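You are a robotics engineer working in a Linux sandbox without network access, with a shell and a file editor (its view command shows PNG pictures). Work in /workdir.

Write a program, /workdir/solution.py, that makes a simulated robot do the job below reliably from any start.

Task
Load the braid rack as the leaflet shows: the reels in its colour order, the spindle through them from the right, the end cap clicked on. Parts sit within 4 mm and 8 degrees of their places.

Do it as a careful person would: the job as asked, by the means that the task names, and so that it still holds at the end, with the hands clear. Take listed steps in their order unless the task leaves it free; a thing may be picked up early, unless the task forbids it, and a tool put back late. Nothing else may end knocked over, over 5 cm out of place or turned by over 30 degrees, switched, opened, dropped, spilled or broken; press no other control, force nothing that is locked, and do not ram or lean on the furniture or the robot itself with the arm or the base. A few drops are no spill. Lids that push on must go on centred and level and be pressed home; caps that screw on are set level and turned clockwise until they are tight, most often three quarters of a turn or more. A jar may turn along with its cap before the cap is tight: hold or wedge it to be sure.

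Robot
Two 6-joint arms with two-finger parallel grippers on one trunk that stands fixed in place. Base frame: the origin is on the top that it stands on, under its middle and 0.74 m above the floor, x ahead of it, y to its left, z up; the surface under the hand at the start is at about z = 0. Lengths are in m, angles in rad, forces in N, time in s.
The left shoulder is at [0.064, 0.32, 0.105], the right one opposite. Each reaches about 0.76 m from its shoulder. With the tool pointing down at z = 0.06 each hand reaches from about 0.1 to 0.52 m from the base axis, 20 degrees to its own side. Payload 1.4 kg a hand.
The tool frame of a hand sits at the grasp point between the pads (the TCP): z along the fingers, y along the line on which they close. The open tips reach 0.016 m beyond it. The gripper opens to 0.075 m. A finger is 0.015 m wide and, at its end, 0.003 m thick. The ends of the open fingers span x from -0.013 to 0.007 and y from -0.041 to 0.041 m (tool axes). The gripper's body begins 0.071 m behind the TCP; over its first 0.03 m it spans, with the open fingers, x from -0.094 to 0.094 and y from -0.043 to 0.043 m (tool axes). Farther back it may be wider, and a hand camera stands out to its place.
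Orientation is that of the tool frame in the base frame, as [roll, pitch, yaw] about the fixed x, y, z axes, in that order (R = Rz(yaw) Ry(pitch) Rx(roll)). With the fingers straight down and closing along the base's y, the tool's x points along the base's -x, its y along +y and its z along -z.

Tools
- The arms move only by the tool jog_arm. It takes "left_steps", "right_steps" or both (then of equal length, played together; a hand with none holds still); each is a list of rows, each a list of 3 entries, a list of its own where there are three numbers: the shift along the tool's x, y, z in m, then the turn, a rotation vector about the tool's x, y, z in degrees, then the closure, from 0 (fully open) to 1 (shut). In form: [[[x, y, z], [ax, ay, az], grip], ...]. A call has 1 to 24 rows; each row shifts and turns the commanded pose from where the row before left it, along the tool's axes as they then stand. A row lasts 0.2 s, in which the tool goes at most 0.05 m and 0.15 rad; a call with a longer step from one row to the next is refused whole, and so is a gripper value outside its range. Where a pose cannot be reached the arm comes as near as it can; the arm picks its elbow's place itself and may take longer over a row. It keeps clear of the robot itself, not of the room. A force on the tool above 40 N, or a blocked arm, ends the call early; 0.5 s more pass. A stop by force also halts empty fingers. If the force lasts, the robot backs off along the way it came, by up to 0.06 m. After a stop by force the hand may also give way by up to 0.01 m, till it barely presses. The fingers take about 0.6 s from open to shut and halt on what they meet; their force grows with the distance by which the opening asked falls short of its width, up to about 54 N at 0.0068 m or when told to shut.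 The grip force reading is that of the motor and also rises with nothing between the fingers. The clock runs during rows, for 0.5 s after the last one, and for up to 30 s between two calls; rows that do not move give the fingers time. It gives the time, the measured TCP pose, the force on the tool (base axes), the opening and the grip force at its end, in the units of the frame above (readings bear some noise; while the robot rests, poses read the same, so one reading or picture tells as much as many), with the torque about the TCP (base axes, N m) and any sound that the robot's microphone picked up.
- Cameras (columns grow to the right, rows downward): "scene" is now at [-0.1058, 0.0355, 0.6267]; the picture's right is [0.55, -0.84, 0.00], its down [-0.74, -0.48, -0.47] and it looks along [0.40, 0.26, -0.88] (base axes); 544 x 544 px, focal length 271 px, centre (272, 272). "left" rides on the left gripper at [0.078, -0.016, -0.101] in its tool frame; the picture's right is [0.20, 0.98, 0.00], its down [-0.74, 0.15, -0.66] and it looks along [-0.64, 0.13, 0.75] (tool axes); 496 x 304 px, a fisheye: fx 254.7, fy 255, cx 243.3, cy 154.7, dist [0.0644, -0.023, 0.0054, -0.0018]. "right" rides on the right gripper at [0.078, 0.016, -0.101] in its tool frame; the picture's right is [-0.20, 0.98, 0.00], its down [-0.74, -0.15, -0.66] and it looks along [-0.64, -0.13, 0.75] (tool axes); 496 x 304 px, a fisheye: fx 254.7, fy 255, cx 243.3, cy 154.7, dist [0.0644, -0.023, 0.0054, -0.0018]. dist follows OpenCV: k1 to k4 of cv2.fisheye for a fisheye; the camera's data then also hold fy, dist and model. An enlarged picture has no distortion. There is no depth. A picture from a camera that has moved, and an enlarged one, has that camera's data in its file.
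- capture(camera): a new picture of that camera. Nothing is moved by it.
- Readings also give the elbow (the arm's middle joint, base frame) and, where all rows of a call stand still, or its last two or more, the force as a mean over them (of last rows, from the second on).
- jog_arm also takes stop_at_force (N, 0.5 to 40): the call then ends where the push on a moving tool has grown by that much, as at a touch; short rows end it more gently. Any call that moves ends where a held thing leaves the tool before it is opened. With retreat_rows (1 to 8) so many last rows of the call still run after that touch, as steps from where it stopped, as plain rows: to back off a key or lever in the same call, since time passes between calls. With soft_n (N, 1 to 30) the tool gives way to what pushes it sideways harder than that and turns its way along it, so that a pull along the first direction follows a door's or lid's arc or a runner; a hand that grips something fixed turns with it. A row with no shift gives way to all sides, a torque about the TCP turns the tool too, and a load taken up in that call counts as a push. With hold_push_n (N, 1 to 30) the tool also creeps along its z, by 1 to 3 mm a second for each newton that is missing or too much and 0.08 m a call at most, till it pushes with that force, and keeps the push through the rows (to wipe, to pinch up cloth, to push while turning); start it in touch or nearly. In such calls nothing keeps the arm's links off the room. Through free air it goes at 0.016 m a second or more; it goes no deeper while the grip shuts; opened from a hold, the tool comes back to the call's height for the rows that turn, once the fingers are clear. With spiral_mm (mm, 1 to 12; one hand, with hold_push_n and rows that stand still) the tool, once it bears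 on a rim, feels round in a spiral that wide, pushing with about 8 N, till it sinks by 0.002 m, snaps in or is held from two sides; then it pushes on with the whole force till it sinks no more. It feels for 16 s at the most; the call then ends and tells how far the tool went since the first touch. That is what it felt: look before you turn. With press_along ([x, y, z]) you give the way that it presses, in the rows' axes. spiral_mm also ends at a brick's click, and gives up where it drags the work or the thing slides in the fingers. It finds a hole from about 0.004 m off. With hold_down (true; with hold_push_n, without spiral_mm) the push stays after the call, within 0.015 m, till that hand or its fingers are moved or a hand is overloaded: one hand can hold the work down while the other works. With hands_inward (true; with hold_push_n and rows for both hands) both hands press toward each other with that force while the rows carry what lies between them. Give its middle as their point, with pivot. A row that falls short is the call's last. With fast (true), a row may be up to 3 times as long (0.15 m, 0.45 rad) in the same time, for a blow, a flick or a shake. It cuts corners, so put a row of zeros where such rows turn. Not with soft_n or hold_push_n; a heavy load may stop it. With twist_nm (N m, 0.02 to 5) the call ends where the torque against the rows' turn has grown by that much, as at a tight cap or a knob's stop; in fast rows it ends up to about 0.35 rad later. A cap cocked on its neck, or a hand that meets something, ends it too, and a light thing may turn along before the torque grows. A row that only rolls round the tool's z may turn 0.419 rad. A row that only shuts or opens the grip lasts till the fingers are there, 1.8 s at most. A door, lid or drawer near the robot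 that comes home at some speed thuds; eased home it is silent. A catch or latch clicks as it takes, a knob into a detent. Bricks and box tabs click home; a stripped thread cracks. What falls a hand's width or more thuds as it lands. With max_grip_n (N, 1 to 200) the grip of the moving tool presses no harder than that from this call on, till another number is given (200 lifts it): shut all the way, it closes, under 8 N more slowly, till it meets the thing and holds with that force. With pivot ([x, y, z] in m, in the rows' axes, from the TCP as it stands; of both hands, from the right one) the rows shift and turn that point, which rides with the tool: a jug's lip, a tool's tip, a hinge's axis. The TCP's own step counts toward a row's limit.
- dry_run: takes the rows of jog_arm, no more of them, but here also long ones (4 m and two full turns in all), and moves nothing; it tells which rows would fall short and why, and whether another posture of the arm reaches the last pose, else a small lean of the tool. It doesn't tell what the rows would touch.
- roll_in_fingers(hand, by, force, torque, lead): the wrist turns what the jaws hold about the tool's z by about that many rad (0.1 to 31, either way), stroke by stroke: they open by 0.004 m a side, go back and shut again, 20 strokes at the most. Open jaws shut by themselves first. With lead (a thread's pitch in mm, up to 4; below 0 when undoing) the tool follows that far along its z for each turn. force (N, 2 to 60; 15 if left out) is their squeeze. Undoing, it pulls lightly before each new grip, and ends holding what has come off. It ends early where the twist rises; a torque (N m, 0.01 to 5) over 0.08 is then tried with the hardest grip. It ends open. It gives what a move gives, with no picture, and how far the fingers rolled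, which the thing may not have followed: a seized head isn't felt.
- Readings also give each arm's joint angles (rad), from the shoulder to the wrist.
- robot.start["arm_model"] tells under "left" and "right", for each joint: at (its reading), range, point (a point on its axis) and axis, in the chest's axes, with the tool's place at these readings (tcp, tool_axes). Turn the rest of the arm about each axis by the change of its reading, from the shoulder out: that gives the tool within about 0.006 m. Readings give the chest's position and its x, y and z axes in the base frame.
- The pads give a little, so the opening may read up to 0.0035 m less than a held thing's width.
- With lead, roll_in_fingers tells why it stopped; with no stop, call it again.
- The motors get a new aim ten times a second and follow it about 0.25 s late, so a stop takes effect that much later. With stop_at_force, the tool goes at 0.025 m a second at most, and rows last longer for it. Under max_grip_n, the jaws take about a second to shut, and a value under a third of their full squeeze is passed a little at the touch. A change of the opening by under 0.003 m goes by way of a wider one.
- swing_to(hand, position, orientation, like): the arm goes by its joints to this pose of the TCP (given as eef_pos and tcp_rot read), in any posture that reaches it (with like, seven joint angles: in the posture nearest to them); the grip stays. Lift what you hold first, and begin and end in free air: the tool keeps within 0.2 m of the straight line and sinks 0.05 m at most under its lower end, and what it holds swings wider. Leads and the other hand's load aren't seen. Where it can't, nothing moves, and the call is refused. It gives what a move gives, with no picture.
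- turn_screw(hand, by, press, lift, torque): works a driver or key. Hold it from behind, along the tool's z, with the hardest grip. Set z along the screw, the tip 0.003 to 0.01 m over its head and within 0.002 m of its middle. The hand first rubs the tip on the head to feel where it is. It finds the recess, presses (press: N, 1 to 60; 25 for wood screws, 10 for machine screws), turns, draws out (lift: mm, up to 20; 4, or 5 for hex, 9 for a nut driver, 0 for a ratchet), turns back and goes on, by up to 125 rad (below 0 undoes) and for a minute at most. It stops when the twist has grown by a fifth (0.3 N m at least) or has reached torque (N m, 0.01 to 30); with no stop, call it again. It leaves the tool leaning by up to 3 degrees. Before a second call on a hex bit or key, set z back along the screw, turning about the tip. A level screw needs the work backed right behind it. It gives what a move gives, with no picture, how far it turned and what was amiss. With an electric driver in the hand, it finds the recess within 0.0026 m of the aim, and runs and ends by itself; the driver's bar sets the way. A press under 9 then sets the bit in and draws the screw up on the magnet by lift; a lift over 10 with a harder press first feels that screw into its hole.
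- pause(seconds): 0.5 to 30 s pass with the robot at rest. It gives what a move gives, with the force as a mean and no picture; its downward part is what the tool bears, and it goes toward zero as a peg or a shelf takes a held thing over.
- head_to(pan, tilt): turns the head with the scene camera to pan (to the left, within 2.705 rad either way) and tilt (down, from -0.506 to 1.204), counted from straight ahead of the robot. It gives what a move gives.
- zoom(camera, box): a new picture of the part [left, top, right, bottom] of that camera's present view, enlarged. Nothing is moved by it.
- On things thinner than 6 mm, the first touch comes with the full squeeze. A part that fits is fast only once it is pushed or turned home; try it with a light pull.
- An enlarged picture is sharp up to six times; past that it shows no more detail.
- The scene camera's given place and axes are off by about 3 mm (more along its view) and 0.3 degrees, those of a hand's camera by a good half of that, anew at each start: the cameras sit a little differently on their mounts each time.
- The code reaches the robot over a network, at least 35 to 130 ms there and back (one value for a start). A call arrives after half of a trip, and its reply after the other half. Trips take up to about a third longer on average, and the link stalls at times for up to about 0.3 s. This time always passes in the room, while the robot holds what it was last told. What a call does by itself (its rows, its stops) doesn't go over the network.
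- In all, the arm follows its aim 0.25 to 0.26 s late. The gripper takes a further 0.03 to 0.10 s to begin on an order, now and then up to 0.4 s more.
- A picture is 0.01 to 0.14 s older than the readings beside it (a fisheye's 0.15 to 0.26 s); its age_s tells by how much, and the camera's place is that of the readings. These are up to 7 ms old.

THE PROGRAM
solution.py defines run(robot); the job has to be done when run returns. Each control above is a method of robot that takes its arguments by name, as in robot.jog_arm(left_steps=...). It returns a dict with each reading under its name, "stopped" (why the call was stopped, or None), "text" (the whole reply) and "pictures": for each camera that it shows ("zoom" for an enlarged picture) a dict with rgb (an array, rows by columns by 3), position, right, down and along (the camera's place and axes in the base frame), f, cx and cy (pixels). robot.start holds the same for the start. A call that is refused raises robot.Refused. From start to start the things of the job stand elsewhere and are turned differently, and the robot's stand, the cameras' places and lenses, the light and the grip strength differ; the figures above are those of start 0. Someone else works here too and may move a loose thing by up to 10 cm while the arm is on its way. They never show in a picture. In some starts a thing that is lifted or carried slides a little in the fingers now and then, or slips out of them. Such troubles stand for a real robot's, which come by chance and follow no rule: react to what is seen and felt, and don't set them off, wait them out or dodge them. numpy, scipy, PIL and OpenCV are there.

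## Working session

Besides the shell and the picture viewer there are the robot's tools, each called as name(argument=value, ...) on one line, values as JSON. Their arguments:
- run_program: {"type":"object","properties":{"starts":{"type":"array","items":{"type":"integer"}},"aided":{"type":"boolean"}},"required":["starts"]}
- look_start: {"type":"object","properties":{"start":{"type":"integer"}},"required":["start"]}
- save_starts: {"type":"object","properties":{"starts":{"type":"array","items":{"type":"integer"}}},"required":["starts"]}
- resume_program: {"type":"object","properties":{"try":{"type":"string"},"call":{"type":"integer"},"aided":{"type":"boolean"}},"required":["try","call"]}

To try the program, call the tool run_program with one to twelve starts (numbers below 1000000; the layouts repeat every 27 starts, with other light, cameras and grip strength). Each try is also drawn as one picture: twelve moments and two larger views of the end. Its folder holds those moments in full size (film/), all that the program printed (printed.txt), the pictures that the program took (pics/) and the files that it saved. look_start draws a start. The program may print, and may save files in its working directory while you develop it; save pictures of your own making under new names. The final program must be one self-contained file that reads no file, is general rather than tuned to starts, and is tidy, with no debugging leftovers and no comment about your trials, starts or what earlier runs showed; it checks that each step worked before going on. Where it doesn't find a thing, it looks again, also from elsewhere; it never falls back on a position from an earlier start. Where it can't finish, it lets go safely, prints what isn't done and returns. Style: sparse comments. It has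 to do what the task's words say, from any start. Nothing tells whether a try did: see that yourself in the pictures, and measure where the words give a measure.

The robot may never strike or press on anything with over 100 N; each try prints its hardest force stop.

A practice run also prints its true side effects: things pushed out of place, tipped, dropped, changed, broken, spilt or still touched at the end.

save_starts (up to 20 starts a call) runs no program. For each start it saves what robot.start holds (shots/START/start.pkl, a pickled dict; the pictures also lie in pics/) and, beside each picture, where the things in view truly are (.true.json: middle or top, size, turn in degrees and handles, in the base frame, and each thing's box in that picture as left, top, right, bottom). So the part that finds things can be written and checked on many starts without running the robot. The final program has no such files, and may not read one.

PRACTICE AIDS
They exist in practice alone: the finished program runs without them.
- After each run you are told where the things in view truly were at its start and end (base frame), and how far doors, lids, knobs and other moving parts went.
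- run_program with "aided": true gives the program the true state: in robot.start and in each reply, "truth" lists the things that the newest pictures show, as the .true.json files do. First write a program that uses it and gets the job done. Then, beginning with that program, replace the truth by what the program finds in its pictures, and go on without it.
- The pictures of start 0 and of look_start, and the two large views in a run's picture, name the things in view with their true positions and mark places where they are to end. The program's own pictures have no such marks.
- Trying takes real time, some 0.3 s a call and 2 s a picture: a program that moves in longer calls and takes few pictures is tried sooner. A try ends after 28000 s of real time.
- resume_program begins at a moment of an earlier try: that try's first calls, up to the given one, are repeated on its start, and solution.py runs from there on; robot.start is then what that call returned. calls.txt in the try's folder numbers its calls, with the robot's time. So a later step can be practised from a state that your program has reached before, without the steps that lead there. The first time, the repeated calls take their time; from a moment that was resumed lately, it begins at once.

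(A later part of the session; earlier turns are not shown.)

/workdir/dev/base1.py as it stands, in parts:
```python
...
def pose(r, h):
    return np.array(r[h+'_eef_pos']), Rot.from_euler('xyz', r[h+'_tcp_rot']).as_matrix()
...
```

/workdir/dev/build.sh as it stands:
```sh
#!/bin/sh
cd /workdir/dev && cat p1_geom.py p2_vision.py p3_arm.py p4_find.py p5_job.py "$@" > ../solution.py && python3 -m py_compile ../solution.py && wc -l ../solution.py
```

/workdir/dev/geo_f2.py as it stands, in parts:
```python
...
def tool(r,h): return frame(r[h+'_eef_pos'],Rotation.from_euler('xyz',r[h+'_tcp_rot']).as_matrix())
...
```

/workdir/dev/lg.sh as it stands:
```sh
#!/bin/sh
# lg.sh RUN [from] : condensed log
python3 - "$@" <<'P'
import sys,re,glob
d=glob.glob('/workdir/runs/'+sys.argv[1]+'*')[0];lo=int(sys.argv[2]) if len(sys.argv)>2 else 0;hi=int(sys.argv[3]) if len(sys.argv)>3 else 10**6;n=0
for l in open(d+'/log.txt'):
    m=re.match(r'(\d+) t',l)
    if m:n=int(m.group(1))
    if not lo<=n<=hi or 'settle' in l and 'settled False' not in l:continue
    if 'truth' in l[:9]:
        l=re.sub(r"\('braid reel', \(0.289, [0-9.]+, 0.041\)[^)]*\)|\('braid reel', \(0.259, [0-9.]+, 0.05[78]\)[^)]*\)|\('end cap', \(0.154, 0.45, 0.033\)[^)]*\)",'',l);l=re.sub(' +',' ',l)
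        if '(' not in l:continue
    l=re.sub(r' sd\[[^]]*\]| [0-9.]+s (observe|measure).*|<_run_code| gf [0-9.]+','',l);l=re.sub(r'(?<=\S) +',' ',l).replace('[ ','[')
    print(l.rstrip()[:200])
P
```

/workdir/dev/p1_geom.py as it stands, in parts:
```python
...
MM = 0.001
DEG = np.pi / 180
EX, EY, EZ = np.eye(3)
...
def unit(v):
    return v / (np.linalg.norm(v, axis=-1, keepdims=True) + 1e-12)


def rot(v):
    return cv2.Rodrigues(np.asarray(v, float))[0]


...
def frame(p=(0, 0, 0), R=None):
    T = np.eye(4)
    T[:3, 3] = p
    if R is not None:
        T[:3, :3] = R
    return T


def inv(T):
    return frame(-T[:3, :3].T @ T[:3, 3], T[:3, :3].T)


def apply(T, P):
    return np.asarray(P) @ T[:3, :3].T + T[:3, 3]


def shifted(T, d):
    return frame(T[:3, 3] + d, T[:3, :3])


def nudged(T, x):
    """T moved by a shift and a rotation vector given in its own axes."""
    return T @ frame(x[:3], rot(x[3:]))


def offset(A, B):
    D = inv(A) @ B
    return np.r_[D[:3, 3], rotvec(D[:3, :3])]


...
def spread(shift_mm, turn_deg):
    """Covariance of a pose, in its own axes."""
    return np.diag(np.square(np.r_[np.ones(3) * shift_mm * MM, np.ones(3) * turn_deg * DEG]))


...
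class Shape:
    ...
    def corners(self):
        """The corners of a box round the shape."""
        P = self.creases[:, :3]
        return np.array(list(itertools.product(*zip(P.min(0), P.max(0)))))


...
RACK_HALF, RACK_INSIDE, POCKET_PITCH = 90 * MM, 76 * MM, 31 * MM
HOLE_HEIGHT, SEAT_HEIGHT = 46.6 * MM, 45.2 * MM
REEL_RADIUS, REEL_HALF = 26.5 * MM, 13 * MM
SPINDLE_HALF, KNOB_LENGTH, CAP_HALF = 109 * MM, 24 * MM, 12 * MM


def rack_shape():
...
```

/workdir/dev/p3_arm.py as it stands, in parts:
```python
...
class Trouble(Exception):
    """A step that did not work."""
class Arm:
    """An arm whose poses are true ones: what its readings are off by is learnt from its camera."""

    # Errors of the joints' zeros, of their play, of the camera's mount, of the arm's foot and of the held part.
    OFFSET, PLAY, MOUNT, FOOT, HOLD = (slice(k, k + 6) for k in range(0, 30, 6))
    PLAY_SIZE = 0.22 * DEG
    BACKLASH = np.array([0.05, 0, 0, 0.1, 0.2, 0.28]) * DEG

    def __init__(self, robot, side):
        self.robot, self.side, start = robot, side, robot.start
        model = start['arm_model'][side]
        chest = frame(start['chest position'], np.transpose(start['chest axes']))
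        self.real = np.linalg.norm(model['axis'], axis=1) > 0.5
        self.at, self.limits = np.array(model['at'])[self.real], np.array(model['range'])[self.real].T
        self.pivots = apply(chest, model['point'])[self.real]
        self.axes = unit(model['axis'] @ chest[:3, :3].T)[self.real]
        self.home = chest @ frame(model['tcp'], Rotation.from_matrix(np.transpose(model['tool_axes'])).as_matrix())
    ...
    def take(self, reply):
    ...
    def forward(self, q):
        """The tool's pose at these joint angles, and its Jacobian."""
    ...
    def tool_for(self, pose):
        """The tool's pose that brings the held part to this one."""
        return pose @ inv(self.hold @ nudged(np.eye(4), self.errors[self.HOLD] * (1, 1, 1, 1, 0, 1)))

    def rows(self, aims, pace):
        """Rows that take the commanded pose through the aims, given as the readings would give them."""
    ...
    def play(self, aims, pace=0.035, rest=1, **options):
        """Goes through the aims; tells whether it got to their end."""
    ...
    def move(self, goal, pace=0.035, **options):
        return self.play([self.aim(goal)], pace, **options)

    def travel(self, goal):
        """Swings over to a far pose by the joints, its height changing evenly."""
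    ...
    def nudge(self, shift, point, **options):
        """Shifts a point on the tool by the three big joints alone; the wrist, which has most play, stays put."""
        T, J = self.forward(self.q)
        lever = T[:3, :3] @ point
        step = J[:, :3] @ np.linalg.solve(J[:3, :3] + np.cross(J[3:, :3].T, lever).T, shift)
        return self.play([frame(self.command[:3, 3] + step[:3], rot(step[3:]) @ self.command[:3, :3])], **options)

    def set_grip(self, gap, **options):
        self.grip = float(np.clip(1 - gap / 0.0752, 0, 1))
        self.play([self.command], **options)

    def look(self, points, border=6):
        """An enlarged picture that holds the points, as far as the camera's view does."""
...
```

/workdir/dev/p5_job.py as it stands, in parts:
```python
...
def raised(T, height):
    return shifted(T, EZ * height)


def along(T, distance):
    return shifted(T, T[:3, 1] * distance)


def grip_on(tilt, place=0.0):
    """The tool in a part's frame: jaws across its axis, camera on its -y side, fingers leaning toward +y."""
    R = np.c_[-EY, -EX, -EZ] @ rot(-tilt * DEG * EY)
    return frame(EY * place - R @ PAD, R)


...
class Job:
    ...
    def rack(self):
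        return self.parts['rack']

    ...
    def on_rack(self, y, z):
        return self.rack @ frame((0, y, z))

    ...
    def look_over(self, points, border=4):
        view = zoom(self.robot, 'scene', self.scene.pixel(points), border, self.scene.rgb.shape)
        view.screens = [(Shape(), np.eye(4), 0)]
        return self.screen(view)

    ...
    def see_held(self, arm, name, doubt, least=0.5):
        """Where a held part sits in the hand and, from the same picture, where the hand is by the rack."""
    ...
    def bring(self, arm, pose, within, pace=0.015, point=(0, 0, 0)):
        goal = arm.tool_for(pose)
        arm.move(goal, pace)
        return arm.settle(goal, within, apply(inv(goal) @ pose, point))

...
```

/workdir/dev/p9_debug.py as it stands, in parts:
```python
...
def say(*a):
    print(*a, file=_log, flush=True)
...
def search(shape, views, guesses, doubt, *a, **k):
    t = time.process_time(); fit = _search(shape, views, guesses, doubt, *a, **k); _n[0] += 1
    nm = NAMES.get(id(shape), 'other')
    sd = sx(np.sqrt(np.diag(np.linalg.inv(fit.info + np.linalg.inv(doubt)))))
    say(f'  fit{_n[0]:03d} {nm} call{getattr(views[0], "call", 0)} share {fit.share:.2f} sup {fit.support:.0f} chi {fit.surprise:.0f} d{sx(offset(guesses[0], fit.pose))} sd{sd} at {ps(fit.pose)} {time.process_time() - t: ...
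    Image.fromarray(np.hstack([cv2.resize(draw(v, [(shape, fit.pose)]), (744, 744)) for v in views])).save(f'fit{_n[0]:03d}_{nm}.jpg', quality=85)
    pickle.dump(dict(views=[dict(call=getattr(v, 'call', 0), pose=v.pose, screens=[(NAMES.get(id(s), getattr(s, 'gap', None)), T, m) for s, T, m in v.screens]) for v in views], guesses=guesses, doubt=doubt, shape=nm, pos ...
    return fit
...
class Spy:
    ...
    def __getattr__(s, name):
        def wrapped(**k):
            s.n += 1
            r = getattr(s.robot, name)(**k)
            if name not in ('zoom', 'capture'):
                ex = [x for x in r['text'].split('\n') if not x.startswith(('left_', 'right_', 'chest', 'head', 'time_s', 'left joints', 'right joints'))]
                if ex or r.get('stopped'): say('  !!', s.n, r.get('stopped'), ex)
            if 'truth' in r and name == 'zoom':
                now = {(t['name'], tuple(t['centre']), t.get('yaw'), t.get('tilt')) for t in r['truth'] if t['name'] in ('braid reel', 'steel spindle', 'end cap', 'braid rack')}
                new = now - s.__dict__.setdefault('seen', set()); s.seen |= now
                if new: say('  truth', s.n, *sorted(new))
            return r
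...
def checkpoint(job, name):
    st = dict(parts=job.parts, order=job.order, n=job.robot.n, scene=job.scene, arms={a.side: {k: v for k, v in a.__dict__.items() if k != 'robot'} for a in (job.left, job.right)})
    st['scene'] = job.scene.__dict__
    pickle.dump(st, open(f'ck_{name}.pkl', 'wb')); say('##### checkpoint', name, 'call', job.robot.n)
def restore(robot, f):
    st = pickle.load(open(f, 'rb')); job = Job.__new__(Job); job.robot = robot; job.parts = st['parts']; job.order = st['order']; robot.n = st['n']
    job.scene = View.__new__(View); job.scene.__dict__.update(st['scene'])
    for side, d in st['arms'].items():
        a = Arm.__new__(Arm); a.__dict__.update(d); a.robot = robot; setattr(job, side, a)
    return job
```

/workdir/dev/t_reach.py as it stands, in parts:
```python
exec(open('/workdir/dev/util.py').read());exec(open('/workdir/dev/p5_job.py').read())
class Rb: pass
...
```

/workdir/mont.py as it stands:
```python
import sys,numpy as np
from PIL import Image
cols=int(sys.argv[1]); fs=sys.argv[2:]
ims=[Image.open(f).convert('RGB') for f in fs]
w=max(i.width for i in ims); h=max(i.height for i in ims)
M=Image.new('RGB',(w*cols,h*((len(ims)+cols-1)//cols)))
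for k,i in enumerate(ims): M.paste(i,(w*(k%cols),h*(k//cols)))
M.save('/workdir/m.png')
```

```bash
cd /workdir; python3 - <<'E'
import re
p='dev/p3_arm.py';s=open(p).read()
s=s.replace("""    BACKLASH = np.array([0.05, 0, 0, 0.1, 0.2, 0.28]) * DEG
""","""    BACKLASH = np.array([0.05, 0, 0, 0.1, 0.2, 0.28]) * DEG
    STIFFNESS = np.array([150, 150, 150, 15, 14, 10])
""")
s=s.replace("""    def set_grip(self, gap, **options):""","""    def per_newton(self, way, point):
        \"\"\"The commanded pose, as a function of the force with which the tool is to push at a point from here.\"\"\"
        q, command, (T, J) = self.q, self.command, self.forward(self.q)
        give = J.T @ np.r_[way, np.cross(point - self.tool[:3, 3], way)] / self.STIFFNESS
        return lambda force: self.forward(q + force * give)[0] @ inv(T) @ command

    def lag(self, way):
        return way @ (self.command[:3, 3] - self.read[:3, 3])

    def feel_round(self, way, point, angle):
        \"\"\"Circles a point on the tool about the way ahead, as if it were the tip of a long rod.\"\"\"
        middle, pivot = self.command, apply(self.read @ inv(self.tool), point) - 0.2 * way
        turns = [rot(rot(way * a) @ EZ * angle) for a in np.linspace(0, 2 * np.pi, 13)]
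        self.play([frame(pivot - R @ pivot, R) @ middle for R in turns] + [middle])

    def set_grip(self, gap, **options):""")
open(p,'w').write(s)
p='dev/p5_job.py';s=open(p).read()
s+='''
    def line_up(self, arm, name, pose, end):
        """Brings the leading end of a held part, by sight, in line with where the pose has it."""
        for _ in range(6):
            self.see_held(arm, name, spread(1, (1, 0.1, 1)), 0.35)
            miss = apply(pose, end) - apply(arm.part, end)
            miss -= pose[:3, 1] * (pose[:3, 1] @ miss)
            if np.linalg.norm(miss) < 0.7 * MM:
                return
            arm.nudge(0.8 * miss, apply(inv(arm.tool) @ arm.part, end))

    def slide(self, arm, name, pose, end, steer=0.0):
        """Pushes a held part along its axis to the pose in short steps; where it sticks, its end feels round."""
        way, usual = unit(pose[:3, :3] @ end), 0.0
        for step in range(40):
            left = way @ (pose[:3, 3] - arm.part[:3, 3])
            if left < 1.5 * MM:
                return
            x = offset(arm.tool, arm.tool_for(shifted(pose, -left * way)))
            x[:3] *= max(0, 1 - 0.7 * MM / np.linalg.norm(x[:3]))
            before = arm.lag(way)
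            arm.play([shifted(nudged(arm.command, steer * x), way * min(left + 1 * MM, 10 * MM))], 0.006)
            usual = usual if step else min(before, 3 * MM)
            for angle in (1.2, 1.7, 2.2, 2.7, None):
                if arm.lag(way) < usual + 7 * MM or way @ (pose[:3, 3] - arm.part[:3, 3]) < 4 * MM:
                    break
                if angle is None:
                    raise Trouble('the %s sticks' % name)
                arm.feel_round(way, apply(arm.part, end), angle * DEG)
            if steer and step % 3 == 1:
                self.see_held(arm, name, spread(0.7, (0.7, 0.1, 0.7)), 0.35)
        raise Trouble('the %s does not go home' % name)

    def thread_spindle(self):
        arm, home, tip = self.right, self.on_rack(SPINDLE_HOME, HOLE_HEIGHT), EY * SPINDLE_HALF
        entry = along(home, KNOB_LENGTH - 2 * SPINDLE_HALF)
        self.pick(arm, 'spindle', grip_on(28, 10 * MM - SPINDLE_HALF), 24 * MM, 200, 0.3)
        arm.travel(arm.tool_for(raised(along(entry, -0.022), 0.04)))
        self.see_held(arm, 'spindle', spread(2, (3, 0.1, 2)), 0.35)
        self.bring(arm, along(entry, -0.022), 1.5 * MM)
        self.see_held(arm, 'spindle', spread(1, (1, 0.1, 1)), 0.35)
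        self.slide(arm, 'spindle', along(entry, -0.006), tip, 0.5)
        self.line_up(arm, 'spindle', entry, tip)
        self.slide(arm, 'spindle', along(entry, 0.01), tip)
        self.slide(arm, 'spindle', home, tip, 0.5)

    def span(self):
        """How far the held cap is from the held spindle's middle."""
        self.right.take(self.left.reply)
        return self.rack[:3, 1] @ (self.left.part[:3, 3] - self.right.part[:3, 3])

    def squeeze(self, forces):
        """Presses cap and spindle together (apart, below 0) with these forces in turn, till the cap snaps on."""
        axis = self.rack[:3, 1]
        aims = {arm: arm.per_newton(way, arm.part[:3, 3]) for arm, way in ((self.left, -axis), (self.right, axis))}

        def push(*forces):
            reply = self.robot.jog_arm(**{arm.side + '_steps': arm.rows([aim(f) for f in forces], 0.05)
                                          for arm, aim in aims.items()})
            for arm in aims:
                arm.take(reply)
                arm.command = arm.read if reply['stopped'] else arm.command
            if reply['stopped']:
                raise Trouble('pressing the cap was stopped')
            return re.search('heard.*(snap|click)', reply['text'])
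        before = self.span()
        for force in forces:
            snapped, moved = push(force, force, force), self.span() - before
            if snapped or moved < -15 * MM:
                break
        push(*np.linspace(force, 0, 7)[1:], 0)
        return moved

    def fit_cap(self):
        arm, home, mouth = self.left, self.on_rack(CAP_HOME, HOLE_HEIGHT - 0.4 * MM), -EY * CAP_HALF
        self.pick(arm, 'cap', raised(grip_on(-10, 2 * MM), 3.5 * MM), 24 * MM, 200, 0.4)
        arm.travel(arm.tool_for(raised(along(home, 0.026), 0.04)))
        self.see_held(arm, 'cap', spread(2, (3, 0.1, 3)), 0.35)
        self.bring(arm, along(home, 0.026), 1.5 * MM)
        self.see_held(arm, 'cap', spread(1, (1, 0.1, 1)), 0.35)
        self.slide(arm, 'cap', along(home, 0.017), mouth, 0.5)
        self.line_up(arm, 'cap', home, mouth)
        self.slide(arm, 'cap', along(home, 0.002), mouth)
'''
open(p,'w').write(s)
p='dev/p1_geom.py';s=open(p).read()
s=s.replace("""SPINDLE_HALF, KNOB_LENGTH, CAP_HALF = 109 * MM, 24 * MM, 12 * MM
""","""SPINDLE_HALF, KNOB_LENGTH, CAP_HALF = 109 * MM, 24 * MM, 12 * MM
SPINDLE_HOME, CAP_HOME = SPINDLE_HALF - KNOB_LENGTH - RACK_HALF, 103 * MM
""")
s=re.sub(r"def weights\(.*?\n\n\n","",s,flags=re.S)
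open(p,'w').write(s)
E
cat > dev/x7.py <<'E'
def run(robot):
    robot = Spy(robot); job = restore(robot, '/workdir/runs/010_start2/ck_lifted.pkl')
    try:
        L, R = job.left, job.right
        pick = job.pick; job.pick = lambda *a: None
        job.thread_spindle(); job.pick = pick
        checkpoint(job, 'home')
        job.fit_cap()
        checkpoint(job, 'on')
        say('span', job.span() / MM)
        say('pull', job.squeeze([-3, -6]) / MM, job.span() / MM)
        job.look_over(job.corners('cap', 'spindle'))
        home = job.on_rack(CAP_HOME, HOLE_HEIGHT - 0.4 * MM)
        job.slide(L, 'cap', along(home, 0.002), -EY * CAP_HALF)
        say('span', job.span() / MM)
        say('press', job.squeeze([4, 8, 11, 14, 17, 20, 24]) / MM, job.span() / MM)
        job.look_over(job.corners('cap', 'spindle'))
        say('pull', job.squeeze([-3, -6]) / MM, job.span() / MM)
        job.look_over(job.corners('cap', 'spindle'))
        checkpoint(job, 'snapped')
        for arm in (L, R):
            arm.set_grip(0.05); arm.move(raised(arm.tool, 0.07), 0.02)
            job.look(arm, 'rack', 'cap', 'spindle')
        job.look_over(job.corners('cap', 'spindle'))
    except Exception:
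        say(traceback.format_exc()); print(traceback.format_exc()[-600:])
E
python3 - <<'E'
p='/workdir/dev/p9_debug.py';s=open(p).read()
s=s.replace("""            if 'truth' in r and name == 'zoom':""","""            if 'left_steps' in k and 'right_steps' in k: say(s.n, 'both', *[f"{a[0]} {np.array(r[a + '_eef_pos']) / MM} {np.degrees(r[a + '_tcp_rot'])} F{np.array(r[a + '_wrist_force'])}" for a in ('left', 'right')])
            if 'truth' in r and name == 'zoom':""")
s=s.replace("""(t['name'], tuple(t['centre']), t.get('yaw'), t.get('tilt'))""","""(t['name'], tuple(t['centre']), t.get('yaw') if abs(t.get('tilt') - 90) > 3 else 0, t.get('tilt'))""")
open(p,'w').write(s)
E
dev/build.sh p9_debug.py x7.py
```

```text
969 ../solution.py
```

resume_program(try="010_start2", call=178, aided=true)

```text
start 2: the program ran to its end; ended at 371 s after 81 calls; force stops 0; side effects: rk spindle is still touched; rk cap is still touched; picture: runs/016_start2/film.png
truly, at the start (base frame, m): braid reel middle [0.289, 0.475, 0.041], turned 145.0 degrees; braid reel middle [0.289, 0.64, 0.041], turned 145.0 degrees; braid reel middle [0.289, 0.42, 0.041], turned 145.0 degrees; braid reel middle [0.289, 0.585, 0.041], turned 145.0 degrees; braid reel middle [0.289, 0.53, 0.041], turned 145.0 degrees; steel spindle middle [0.154, 0.025, 0.037], turned -83.0 degrees; end cap middle [0.154, 0.45, 0.033], turned 90.0 degrees; fabric bolt middle [0.414, -0.31, 0.02], turned -89.0 degrees; fabric bolt middle [0.414, 0.81, 0.02], turned -91.0 degrees; braid board middle [0.239, 0.25, 0.02], turned -90.0 degrees; braid rack middle [0.259, 0.25, 0.046], turned -90.0 degrees
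truly, at the end (base frame, m): braid reel middle [0.259, 0.312, 0.057], turned 179.0 degrees; braid reel middle [0.259, 0.28, 0.057], turned 0.0 degrees; braid reel middle [0.259, 0.25, 0.057], turned 0.0 degrees; braid reel middle [0.258, 0.219, 0.057], turned 0.0 degrees; braid reel middle [0.258, 0.188, 0.057], turned 0.0 degrees; steel spindle middle [0.258, 0.231, 0.057], turned 143.0 degrees; end cap middle [0.264, 0.352, 0.051], turned -78.0 degrees; braid rack middle [0.259, 0.249, 0.046], turned -90.0 degrees; braid board middle [0.239, 0.25, 0.02], turned -90.0 degrees; braid leaflet middle [0.535, 0.301, 0.133], turned -92.0 degrees
Traceback (most recent call last):
  File "solution.py", line 959, in run
    say('press', job.squeeze([4, 8, 11, 14, 17, 20, 24]) / MM, job.span() / MM)
                 ~~~~~~~~~~~^^^^^^^^^^^^^^^^^^^^^^^^^^^^
  File "solution.py", line 849, in squeeze
    snapped, moved = push(force, force, force), self.span() - before
                     ~~~~^^^^^^^^^^^^^^^^^^^^^
  File "solution.py", line 845, in push
    raise Trouble('pressing the cap was stopped')
<run_path>.Trouble: pressing the cap was stopped
```

```bash
cd /workdir; dev/lg.sh 016 | grep -v "fit[0-9]* rack" | cut -c1-170
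```

```text
179 t274.5 r travel<thread_spindle tcp[257.5 -79.9 103. ] lag[0.7 3.3 2. ][0.9 0.1 0.7] F[-1. -0.6 -2.5] gap 23.0
 truth 180 ('braid rack', (0.259, 0.25, 0.046), -90.0, 0) ('steel spindle', (0.258, 0.026, 0.096), 0, 91)
  fit001 spindle call180 share 0.84 sup 94 chi 1 d[-0.9 0.9 -1.7 -0.7 0. 0.2] at [259.3 26.3 92.9] ax[-0.9 -1.8]
181 t277.3 r move<bring<thread_spindle tcp[257.7 -80.8 64. ] lag[0.6 2.8 1. ][1.2 -0.1 0.6] F[-0.3 0.1 0.2] gap 23.0
 truth 184 ('steel spindle', (0.259, 0.027, 0.059), 0, 90)
  fit003 spindle call184 share 0.79 sup 90 chi 0 d[0.1 0.2 -0.2 -0.1 -0. -0. ] at [259.2 28. 57.8] ax[-0.1 0. ]
185 t282.1 r slide<thread_spindle tcp[257.4 -68.9 66. ] lag[2.7 3.8 1.9][0.7 -0.3 -0.2] F[-1.2 -1.7 -1.8] gap 23.0
186 t283.3 r slide<thread_spindle tcp[257.1 -60.3 65.9] lag[3.3 3.5 1.7][0.4 -0.6 -0.6] F[-0.6 -1. -1.5] gap 23.0
 truth 187 ('steel spindle', (0.257, 0.044, 0.06), 0, 89)
  fit005 spindle call187 share 0.79 sup 90 chi 0 d[-0. 0. -0.1 -0. 0. 0. ] at [255.3 46.4 60. ] ax[1. 0.5]
 truth 188 ('steel spindle', (0.257, 0.045, 0.061), 0, 89)
  fit007 spindle call188 share 0.81 sup 91 chi 0 d[-0. -0. -0. -0. 0. 0.] at [257.2 45. 60.6] ax[0.6 0.5]
189 t287.4 r nudge<line_up<thread_spindle tcp[259.4 -60.2 65.8] lag[2.9 2.5 0.8][0.3 -0.6 -0.6] F[-1.9 -2. -1.1] gap 23.0
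 truth 190 ('steel spindle', (0.258, 0.046, 0.059), 0, 89)
  fit009 spindle call190 share 0.80 sup 91 chi 0 d[0. 0. -0. -0. -0. -0.] at [258.7 46.5 59.9] ax[0.4 0.5]
191 t289.8 r nudge<line_up<thread_spindle tcp[260.5 -60. 65.9] lag[2.4 2. -0.5][0.2 -0.4 -0.6] F[-1.3 -0.2 -1.5] gap 23.0
 truth 192 ('steel spindle', (0.259, 0.047, 0.06), 0, 89)
  fit011 spindle call192 share 0.82 sup 93 chi 0 d[0. -0. -0. -0. -0. -0.] at [259.9 46.6 59.9] ax[0.4 0.4]
193 t292.4 r nudge<line_up<thread_spindle tcp[260.8 -60.3 64.1] lag[1.9 2.2 0.1][0.2 -0.5 -0.4] F[-1.2 -1.1 -1.6] gap 23.0
 truth 194 ('steel spindle', (0.26, 0.047, 0.058), 0, 90)
  fit013 spindle call194 share 0.81 sup 91 chi 0 d[0. 0. -0. 0. 0. 0.] at [260.4 46.4 57.8] ax[0.2 0.2]
195 t294.9 r slide<thread_spindle tcp[259.3 -50.8 64.2] lag[2.6 3.3 0.1][0.4 -0.7 -0.6] F[-1.4 -1. -1.1] gap 23.0
196 t296.1 r slide<thread_spindle tcp[258.7 -44. 64. ] lag[3. 2.8 0.3][0.4 -0.7 -0.5] F[-2.3 -1.3 0. ] gap 23.0
197 t297.3 r slide<thread_spindle tcp[258.2 -33.6 64.3] lag[3.4 2.6 0.3][0.4 -0.5 -0.6] F[-0.7 -1.2 0. ] gap 23.0
198 t298.5 r slide<thread_spindle tcp[259.1 -23.8 64.3] lag[2.6 2.9 0.5][0.3 -0.6 -0.8] F[-2.4 -1.7 -1.2] gap 23.0
 truth 199 ('steel spindle', (0.26, 0.082, 0.057), 0, 90)
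  fit015 spindle call199 share 0.81 sup 80 chi 0 d[-0.1 -0.1 0.2 0.1 0. 0. ] at [258.3 82.7 58.1] ax[0.4 0.2]
200 t301.0 r slide<thread_spindle tcp[259.4 -15.4 64.4] lag[2.7 3.7 0.4][0.2 -0.6 -0.8] F[-0.9 -0.6 -1.5] gap 23.0
201 t302.2 r slide<thread_spindle tcp[259.2 -5.3 64.5] lag[2.7 3.8 0.4][0.2 -0.5 -0.9] F[-1.9 -1.6 -1.5] gap 23.0
202 t303.4 r slide<thread_spindle tcp[259.2 5.8 64.1] lag[2.5 2.8 0.9][-0. -0.6 -0.9] F[-2.3 -2.6 -1.4] gap 23.0
 truth 203 ('steel spindle', (0.26, 0.112, 0.057), 0, 90)
  fit017 spindle call203 share 0.84 sup 78 chi 0 d[-0. -0.1 0.1 0.1 0. 0. ] at [258.9 112.3 58.1] ax[0.1 0.4]
204 t306.2 r slide<thread_spindle tcp[258.8 15.9 64.8] lag[2.8 2.3 0.3][-0.2 -0.5 -0.6] F[-1.4 -2. -1.1] gap 23.0
205 t307.4 r slide<thread_spindle tcp[259.2 26.7 65.2] lag[2.2 1.6 -0.1][-0.2 -0. -0.9] F[-2. -2.3 -0.2] gap 23.0
206 t308.6 r slide<thread_spindle tcp[260.3 38.4 64.7] lag[1.5 0.7 0.6][-0.3 -0.1 -0.8] F[-1.9 -2.5 -0.3] gap 23.0
 truth 207 ('steel spindle', (0.26, 0.144, 0.057), 0, 90)
  fit019 spindle call207 share 0.82 sup 64 chi 0 d[-0. -0. 0.1 0. 0. 0. ] at [260.3 144.9 58.8] ax[0. 0.4]
208 t311.1 r slide<thread_spindle tcp[259.3 47.9 65.3] lag[1.6 0.7 -0.2][-0. -0.4 -0.7] F[-1.7 -2.1 -0.6] gap 23.0
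209 t312.3 r slide<thread_spindle tcp[259.1 56.9 65.4] lag[1.8 1.9 -0.3][0.1 -0.2 -0.8] F[-2.1 -2.6 -0.4] gap 23.0
210 t313.5 r slide<thread_spindle tcp[259.5 67.5 65.4] lag[1.3 1.4 -0.2][-0.1 -0.1 -0.9] F[-1.7 -2.1 -1.7] gap 23.0
 truth 211 ('steel spindle', (0.26, 0.174, 0.057), 0, 90)
  fit021 spindle call211 share 0.76 sup 50 chi 0 d[-0. 0. -0. -0. 0. 0.] at [259.2 174. 58.9] ax[0.2 0.1]
212 t316.0 r slide<thread_spindle tcp[259.8 77.3 64.9] lag[1. 1.4 -0.5][0. -0.1 -1. ] F[-2.5 -2.1 -0.3] gap 23.0
213 t317.2 r slide<thread_spindle tcp[259.7 87.6 64.3] lag[0.9 1.2 0.2][-0. -0.3 -0.7] F[-2.5 -2.9 0.1] gap 23.0
214 t318.4 r slide<thread_spindle tcp[259.3 98.9 64.8] lag[1.1 0. -0.1][-0.1 -0.5 -0.5] F[-1.7 -2.1 -0.8] gap 23.0
 truth 215 ('steel spindle', (0.26, 0.205, 0.057), 0, 90)
  fit023 spindle call215 share 0.73 sup 38 chi 0 d[-0. -0.1 -0.1 -0. -0. 0. ] at [259.8 205.3 58.2] ax[-0.3 0. ]
216 t320.9 r slide<thread_spindle tcp[259.1 108.3 64.6] lag[1.1 0.2 -0.2][-0.1 0.1 -0.4] F[-2. -2. -1.8] gap 23.0
217 t322.1 r slide<thread_spindle tcp[260.6 118.1 64.4] lag[0.3 0.2 -0.1][-0.1 0. -0.6] F[-2.6 -2.5 -1.4] gap 23.0
218 t323.3 r slide<thread_spindle tcp[260.1 128.2 64.6] lag[0.1 0.2 0. ][-0.3 0.1 -0.6] F[-1.3 -2.9 -1.2] gap 23.0
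 truth 219 ('steel spindle', (0.26, 0.235, 0.057), 0, 90)
  fit025 spindle call219 share 0.71 sup 34 chi 0 d[0. -0. 0. -0. -0. -0.] at [260. 234.6 58.2] ax[0. 0.2]
220 t325.9 r slide<thread_spindle tcp[258.4 138.7 65.1] lag[0.4 0.8 -0.8][-0.2 0.1 -0.4] F[-0.7 -2.2 -0.8] gap 23.0
##### checkpoint home call 220
221 t327.3 l travel<pick<fit_cap tcp[149.6 454.5 119. ] lag[3.6 -2.2 -3.8][-0.7 -0.6 -0.8] F[1.2 1. 0.5] gap 74.6
 truth 222 ('steel spindle', (0.26, 0.244, 0.057), 0, 90)
  fit027 cap call222 share 0.67 sup 74 chi 1 d[-4.7 1.8 1.2 1.3 0. -0.4] at [149.3 451.8 34.2] ax[-0.4 1.3]
223 t329.7 l move<pick<fit_cap tcp[144.9 452.9 76.7] lag[4.2 -0.7 -4.4][-0.2 -1. -0.7] F[-0.4 0.1 0.9] gap 74.6
 truth 226 ('steel spindle', (0.26, 0.245, 0.057), 0, 90)
  fit028 cap call226 share 0.70 sup 77 chi 0 d[0.5 -0.6 0.9 0.1 -0. 0.3] at [149.7 451.2 35.1] ax[-0.1 1.3]
227 t334.0 l move<pick<fit_cap tcp[146.1 452.6 52. ] lag[4. -0.5 -4.1][-0.1 -0.1 -0.3] F[0.4 0.2 0.6] gap 74.6
231 t338.4 l set_grip<pick<fit_cap tcp[149. 452.7 47.3] lag[5.1 -0.6 -3.6][-0.1 -0.7 0.4] F[1.1 -0.1 -0.7] gap 22.6 {'max_grip_n': 200}
232 t340.0 l move<pick<fit_cap tcp[148.9 454.7 124.4] lag[1.8 -2. -1.8][-0.7 -0. -0.4] F[0.1 0.1 -0.9] gap 22.6
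233 t341.9 l travel<fit_cap tcp[252.8 382.7 113.9] lag[4.5 -2. -3.5][-0.8 -0.8 0.6] F[1. 0.5 0.2] gap 22.6
 truth 234 ('end cap', (0.256, 0.382, 0.102), 0, 90)
  fit029 cap call234 share 0.73 sup 63 chi 0 d[-1. 0.5 -0.6 0.5 0. -0.2] at [252.3 381.7 101.2] ax[-0.7 1.2]
235 t344.3 l move<bring<fit_cap tcp[255.5 381.5 74.4] lag[4.3 -1.4 -3.3][-0.1 -0.3 0.4] F[0.1 -0.3 1.2] gap 22.6
 truth 237 ('end cap', (0.26, 0.38, 0.061), 0, 90)
  fit031 cap call237 share 0.71 sup 61 chi 0 d[-0.1 0.2 -0.3 0.1 0. 0. ] at [258.5 379.8 58.9] ax[0.3 0.2]
238 t347.6 l slide<fit_cap tcp[258.2 372.9 69.4] lag[4.5 -2.2 -1.5][-0.1 -0.7 0.1] F[1. 1.9 -0.1] gap 22.6
239 t348.6 l slide<fit_cap tcp[259.1 369.8 69.7] lag[3.9 -1.8 -1.2][-0.1 -0.9 0.1] F[1.5 0.7 0.8] gap 22.6
 truth 240 ('end cap', (0.26, 0.368, 0.059), 0, 90)
  fit033 cap call240 share 0.72 sup 62 chi 0 d[-0. 0. -0.1 0.1 0. 0. ] at [258.5 368.6 56.6] ax[0.1 0.2]
  fit035 cap call241 share 0.70 sup 61 chi 0 d[-0.1 0.1 -0.1 0.1 0. 0.1] at [258.8 369.4 56.4] ax[0.3 0.2]
242 t351.6 l nudge<line_up<fit_cap tcp[259.4 369.6 71.2] lag[4. -1.1 -1.5][-0.2 -0.9 0.3] F[0.3 0.7 0.3] gap 22.6
 truth 243 ('end cap', (0.26, 0.368, 0.061), 0, 90)
  fit037 cap call243 share 0.71 sup 62 chi 0 d[-0. -0. -0. 0. -0. -0.] at [258.8 368.6 58.1] ax[0.1 0.6]
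244 t354.0 l slide<fit_cap tcp[260.6 363.2 70. ] lag[3.1 -5.8 -0.1][-1.5 -0.6 0.4] F[0.9 3. -1.6] gap 22.6
245 t355.2 l slide<fit_cap tcp[260.3 356.1 69.7] lag[3.1 -7.1 0.2][-2. -0.6 0.4] F[2.2 2.2 -1.8] gap 22.6
##### checkpoint on call 245
span 111.1151328810817
246 both l [257.8 365.9 67.3] [-179.9 -6.7 -89.8] F[0.3 -1.1 -0.8] r [263.6 132.8 66.3] [177. 26.8 -93.2] F[-0.5 -0.2 1.1]
247 both l [263.1 373.7 66.5] [-179.1 -4.2 -89.9] F[0.3 -0.1 0.1] r [264.1 130.1 65.1] [177.1 26.3 -93.4] F[0.6 3.6 6. ]
248 both l [261.3 368.5 66.1] [-179.3 -5.4 -90. ] F[1.2 5. 0.9] r [261.5 132. 66. ] [176.9 26.5 -93.2] F[-1. -4.9 0. ]
pull 14.574771705750278 120.62313940088406
 truth 249 ('end cap', (0.265, 0.362, 0.057), -72.0, 86) ('steel spindle', (0.259, 0.241, 0.057), 0, 90)
250 t360.9 l slide tcp[264.5 357.8 66.9] lag[-1.6 -16.8 2.5][-4.5 0.3 0.6] F[-0.1 8.3 4.7] gap 22.6
251 t361.9 l slide tcp[264.6 356.6 66.1] lag[-1.9 -19.2 3.2][-5.3 0.4 0.7] F[0.7 9.9 3.9] gap 22.6
252 t362.9 l slide tcp[264.7 356. 65.4] lag[-2.1 -21.2 3.8][-6. 0.4 0.8] F[-0.8 8.9 4.1] gap 22.6
span 118.15207308146746
253 both l [262.5 361.2 63.6] [-179.2 -2.8 -90.4] F[-0.7 12.5 2.4] r [260.1 128.6 66.7] [176.6 25.4 -93.2] F[-0.9 -10.5 1.8]
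254 both l [261.9 360.2 62.9] [-179.3 -3. -90.5] F[1.2 15.9 4.3] r [259.4 129.4 67. ] [176.7 25.6 -93.2] F[-0.8 -14.4 3.1]
255 both l [262. 359.2 62.8] [-179.4 -3.2 -90.9] F[-0.2 17.3 1.8] r [259.5 129.7 67.6] [176.9 25.6 -93.1] F[1.2 -15.9 0.5]
256 both l [261.7 358.4 62.4] [-179.5 -3.3 -91. ] F[-0.7 18.2 1.3] r [259. 130.3 68.1] [176.9 25.6 -93.1] F[-0.5 -20.8 -0.8]
257 both l [260.9 357.1 62.2] [-179.6 -3.5 -91.1] F[1.6 23.2 3.9] r [258.2 130.4 68.4] [177. 25.4 -93. ] F[-0.3 -22.4 -0.8]
258 both l [259.9 355. 61.9] [-179.7 -3.9 -91.3] F[1.6 25.5 3.8] r [257.3 129.4 68.5] [177.1 25.3 -93. ] F[4.5 -18.7 3.6]
  !! 259 stopped in row 3 (right hand): the arm was blocked; the commanded pose is now the measured one ['stops so far: 1', 'stopped in row 3 (right hand): the arm was bl
259 both l [261.9 357.1 61.1] [-179.3 -3. -91.9] F[-0.6 3.2 2.1] r [258.2 124.3 67.7] [177.6 23.9 -92.7] F[2.2 -1.6 0.9]
Traceback (most recent call last):
  File "solution.py", line 959, in run
    say('press', job.squeeze([4, 8, 11, 14, 17, 20, 24]) / MM, job.span() / MM)
                 ~~~~~~~~~~~^^^^^^^^^^^^^^^^^^^^^^^^^^^^
  File "solution.py", line 849, in squeeze
    snapped, moved = push(force, force, force), self.span() - before
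                     ~~~~^^^^^^^^^^^^^^^^^^^^^
  File "solution.py", line 845, in push
    raise Trouble('pressing the cap was stopped')
<run_path>.Trouble: pressing the cap was stopped
```

```bash
cd /workdir; grep "fit0[23][0-9]" runs/016_start2/log.txt | tail -12 | cut -c1-200; grep "fit0[01][0-9]" runs/014_start2/log.txt | head -14 | cut -c1-200; python3 mont.py 2 runs/016_start2/fit030_rack.jpg runs/016_start2/fit032_rack.jpg runs/016_start2/fit038_rack.jpg runs/016_start2/fit037_cap.jpg
```

```text
  fit027 cap call222 share 0.67 sup 74 chi 1 d[-4.7  1.8  1.2  1.3  0.  -0.4] sd[0.1 0.1 0.5 0.4 0.1 0.3] at [149.3 451.8  34.2] ax[-0.4  1.3] 0.9s measure<pick<fit_cap
  fit028 cap call226 share 0.70 sup 77 chi 0 d[ 0.5 -0.6  0.9  0.1 -0.   0.3] sd[0.1 0.1 0.3 0.3 0.1 0.3] at [149.7 451.2  35.1] ax[-0.1  1.3] 0.8s measure<pick<fit_cap
  fit029 cap call234 share 0.73 sup 63 chi 0 d[-1.   0.5 -0.6  0.5  0.  -0.2] sd[0.2 0.3 0.6 0.6 0.2 0.7] at [252.3 381.7 101.2] ax[-0.7  1.2] 0.5s observe<see_held<fit_cap
  fit030 rack call234 share 0.72 sup 64 chi 2 d[-2.1  1.9 -1.7  1.2  0.   0. ] sd[0.4 0.2 0.6 0.2 0.3 0.3] at [256.9 251.9  10.3] ax[0.  1.2] 0.3s observe<see_rack<see_held<fit_cap
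  fit031 cap call237 share 0.71 sup 61 chi 0 d[-0.1  0.2 -0.3  0.1  0.   0. ] sd[0.2 0.3 0.6 0.6 0.2 0.7] at [258.5 379.8  58.9] ax[0.3 0.2] 0.4s observe<see_held<fit_cap
  fit032 rack call237 share 0.74 sup 46 chi 1 d[-1.1 -0.9  0.5  0.1  0.1 -0.3] sd[0.3 0.2 0.5 0.2 0.3 0.3] at [257.9 249.1  12.5] ax[-0.3  0.1] 0.4s observe<see_rack<see_held<fit_cap
  fit033 cap call240 share 0.72 sup 62 chi 0 d[-0.   0.  -0.1  0.1  0.   0. ] sd[0.2 0.3 0.6 0.5 0.2 0.6] at [258.5 368.6  56.6] ax[0.1 0.2] 0.4s observe<see_held<slide<fit_cap
  fit034 rack call240 share 0.79 sup 53 chi 1 d[-0.9 -0.7  0.2  0.   0.1 -0.2] sd[0.3 0.3 0.4 0.2 0.3 0.2] at [258.1 249.3  12.2] ax[-0.2  0. ] 0.4s observe<see_rack<see_held<slide
  fit035 cap call241 share 0.70 sup 61 chi 0 d[-0.1  0.1 -0.1  0.1  0.   0.1] sd[0.2 0.3 0.6 0.6 0.2 0.7] at [258.8 369.4  56.4] ax[0.3 0.2] 0.4s observe<see_held<line_up<fit_cap
  fit036 rack call241 share 0.80 sup 60 chi 1 d[ 0.1  0.3  0.1  0.  -0.  -0.1] sd[0.2 0.3 0.4 0.2 0.2 0.2] at [259.1 250.3  12.1] ax[-0.1  0. ] 0.4s observe<see_rack<see_held<line_up
  fit037 cap call243 share 0.71 sup 62 chi 0 d[-0. -0. -0.  0. -0. -0.] sd[0.2 0.3 0.6 0.6 0.2 0.7] at [258.8 368.6  58.1] ax[0.1 0.6] 0.5s observe<see_held<line_up<fit_cap
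  fit038 rack call243 share 0.79 sup 60 chi 0 d[ 0.   0.2  0.1  0.1 -0.  -0. ] sd[0.2 0.3 0.4 0.2 0.2 0.2] at [259.  250.2  12.1] ax[-0.   0.1] 0.5s observe<see_rack<see_held<line_up
  fit001 cap call264 share 0.65 sup 73 chi 1 d[-6.4  0.5  0.9  1.1  0.   0. ] sd[0.1 0.1 0.5 0.4 0.1 0.3] at [147.6 450.5  33.9] ax[0.  1.1] 0.6s measure<pick
  fit002 cap call268 share 0.70 sup 77 chi 0 d[-0.3 -1.2  0.3 -0.1 -0.   0.1] sd[0.1 0.1 0.3 0.3 0.1 0.3] at [147.3 449.4  34.1] ax[0.1 1. ] 0.5s measure<pick
  fit003 cap call275 share 0.70 sup 61 chi 0 d[-0.2  0.2 -0.   0.5  0.   0.2] sd[0.2 0.3 0.6 0.6 0.2 0.8] at [251.5 377.2 100.2] ax[-0.8  1. ] 0.5s observe<see_held
  fit004 rack call275 share 0.68 sup 75 chi 3 d[-5.5  1.7 -4.5  0.8  1.   0.3] sd[0.3 0.2 0.6 0.2 0.3 0.3] at [253.5 251.7   7.5] ax[0.3 0.8] 1.5s observe<see_rack<see_held
  fit005 cap call279 share 0.68 sup 59 chi 0 d[-0.   0.1 -0.3  0.1  0.   0. ] sd[0.2 0.3 0.6 0.6 0.2 0.7] at [259.1 371.6  58. ] ax[0.2 0.1] 0.6s observe<see_held
  fit006 rack call279 share 0.76 sup 50 chi 2 d[-0.8 -1.2  1.5 -0.  -0.2 -0.2] sd[0.3 0.3 0.5 0.3 0.3 0.3] at [258.2 248.8  13.5] ax[-0.2 -0. ] 0.7s observe<see_rack<see_held
  fit007 cap call281 share 0.68 sup 58 chi 0 d[-0.   0.1 -0.   0.   0.   0. ] sd[0.2 0.2 0.5 0.3 0.2 0.3] at [259.8 370.8  58.3] ax[0.1 0.6] 0.6s observe<see_held
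  fit008 rack call281 share 0.76 sup 56 chi 0 d[-0.2 -0.1  0.1  0.  -0.1 -0. ] sd[0.3 0.3 0.4 0.3 0.2 0.2] at [258.8 249.9  12.1] ax[-0.  0.] 0.5s observe<see_rack<see_held
  fit009 cap call283 share 0.66 sup 55 chi 0 d[-0.  0. -0.  0.  0.  0.] sd[0.2 0.2 0.4 0.3 0.2 0.3] at [259.9 370.   58.4] ax[0.2 0.7] 0.6s observe<see_held
  fit010 rack call283 share 0.77 sup 57 chi 0 d[-0.1  0.1  0.   0.   0.  -0.1] sd[0.3 0.3 0.4 0.2 0.2 0.2] at [258.9 250.1  12. ] ax[-0.1  0. ] 0.5s observe<see_rack<see_held
  fit011 cap call285 share 0.67 sup 56 chi 0 d[-0.  0. -0.  0.  0.  0.] sd[0.2 0.2 0.4 0.3 0.2 0.3] at [258.7 369.5  57.9] ax[0.2 0.6] 0.4s observe<see_held
  fit012 rack call285 share 0.75 sup 57 chi 1 d[-0.1  0.3 -0.   0.   0.   0. ] sd[0.2 0.2 0.4 0.2 0.2 0.2] at [258.9 250.3  12. ] ax[0. 0.] 0.5s observe<see_rack<see_held
  fit013 cap call287 share 0.65 sup 55 chi 0 d[-0.  0. -0.  0.  0.  0.] sd[0.2 0.2 0.4 0.3 0.2 0.3] at [258.7 370.   57.9] ax[0.4 0.6] 0.4s observe<see_held
  fit014 rack call287 share 0.75 sup 57 chi 2 d[-0.   0.5  0.  -0.  -0.   0.1] sd[0.2 0.2 0.4 0.2 0.2 0.2] at [259.  250.5  12. ] ax[ 0.1 -0. ] 0.4s observe<see_rack<see_held
```

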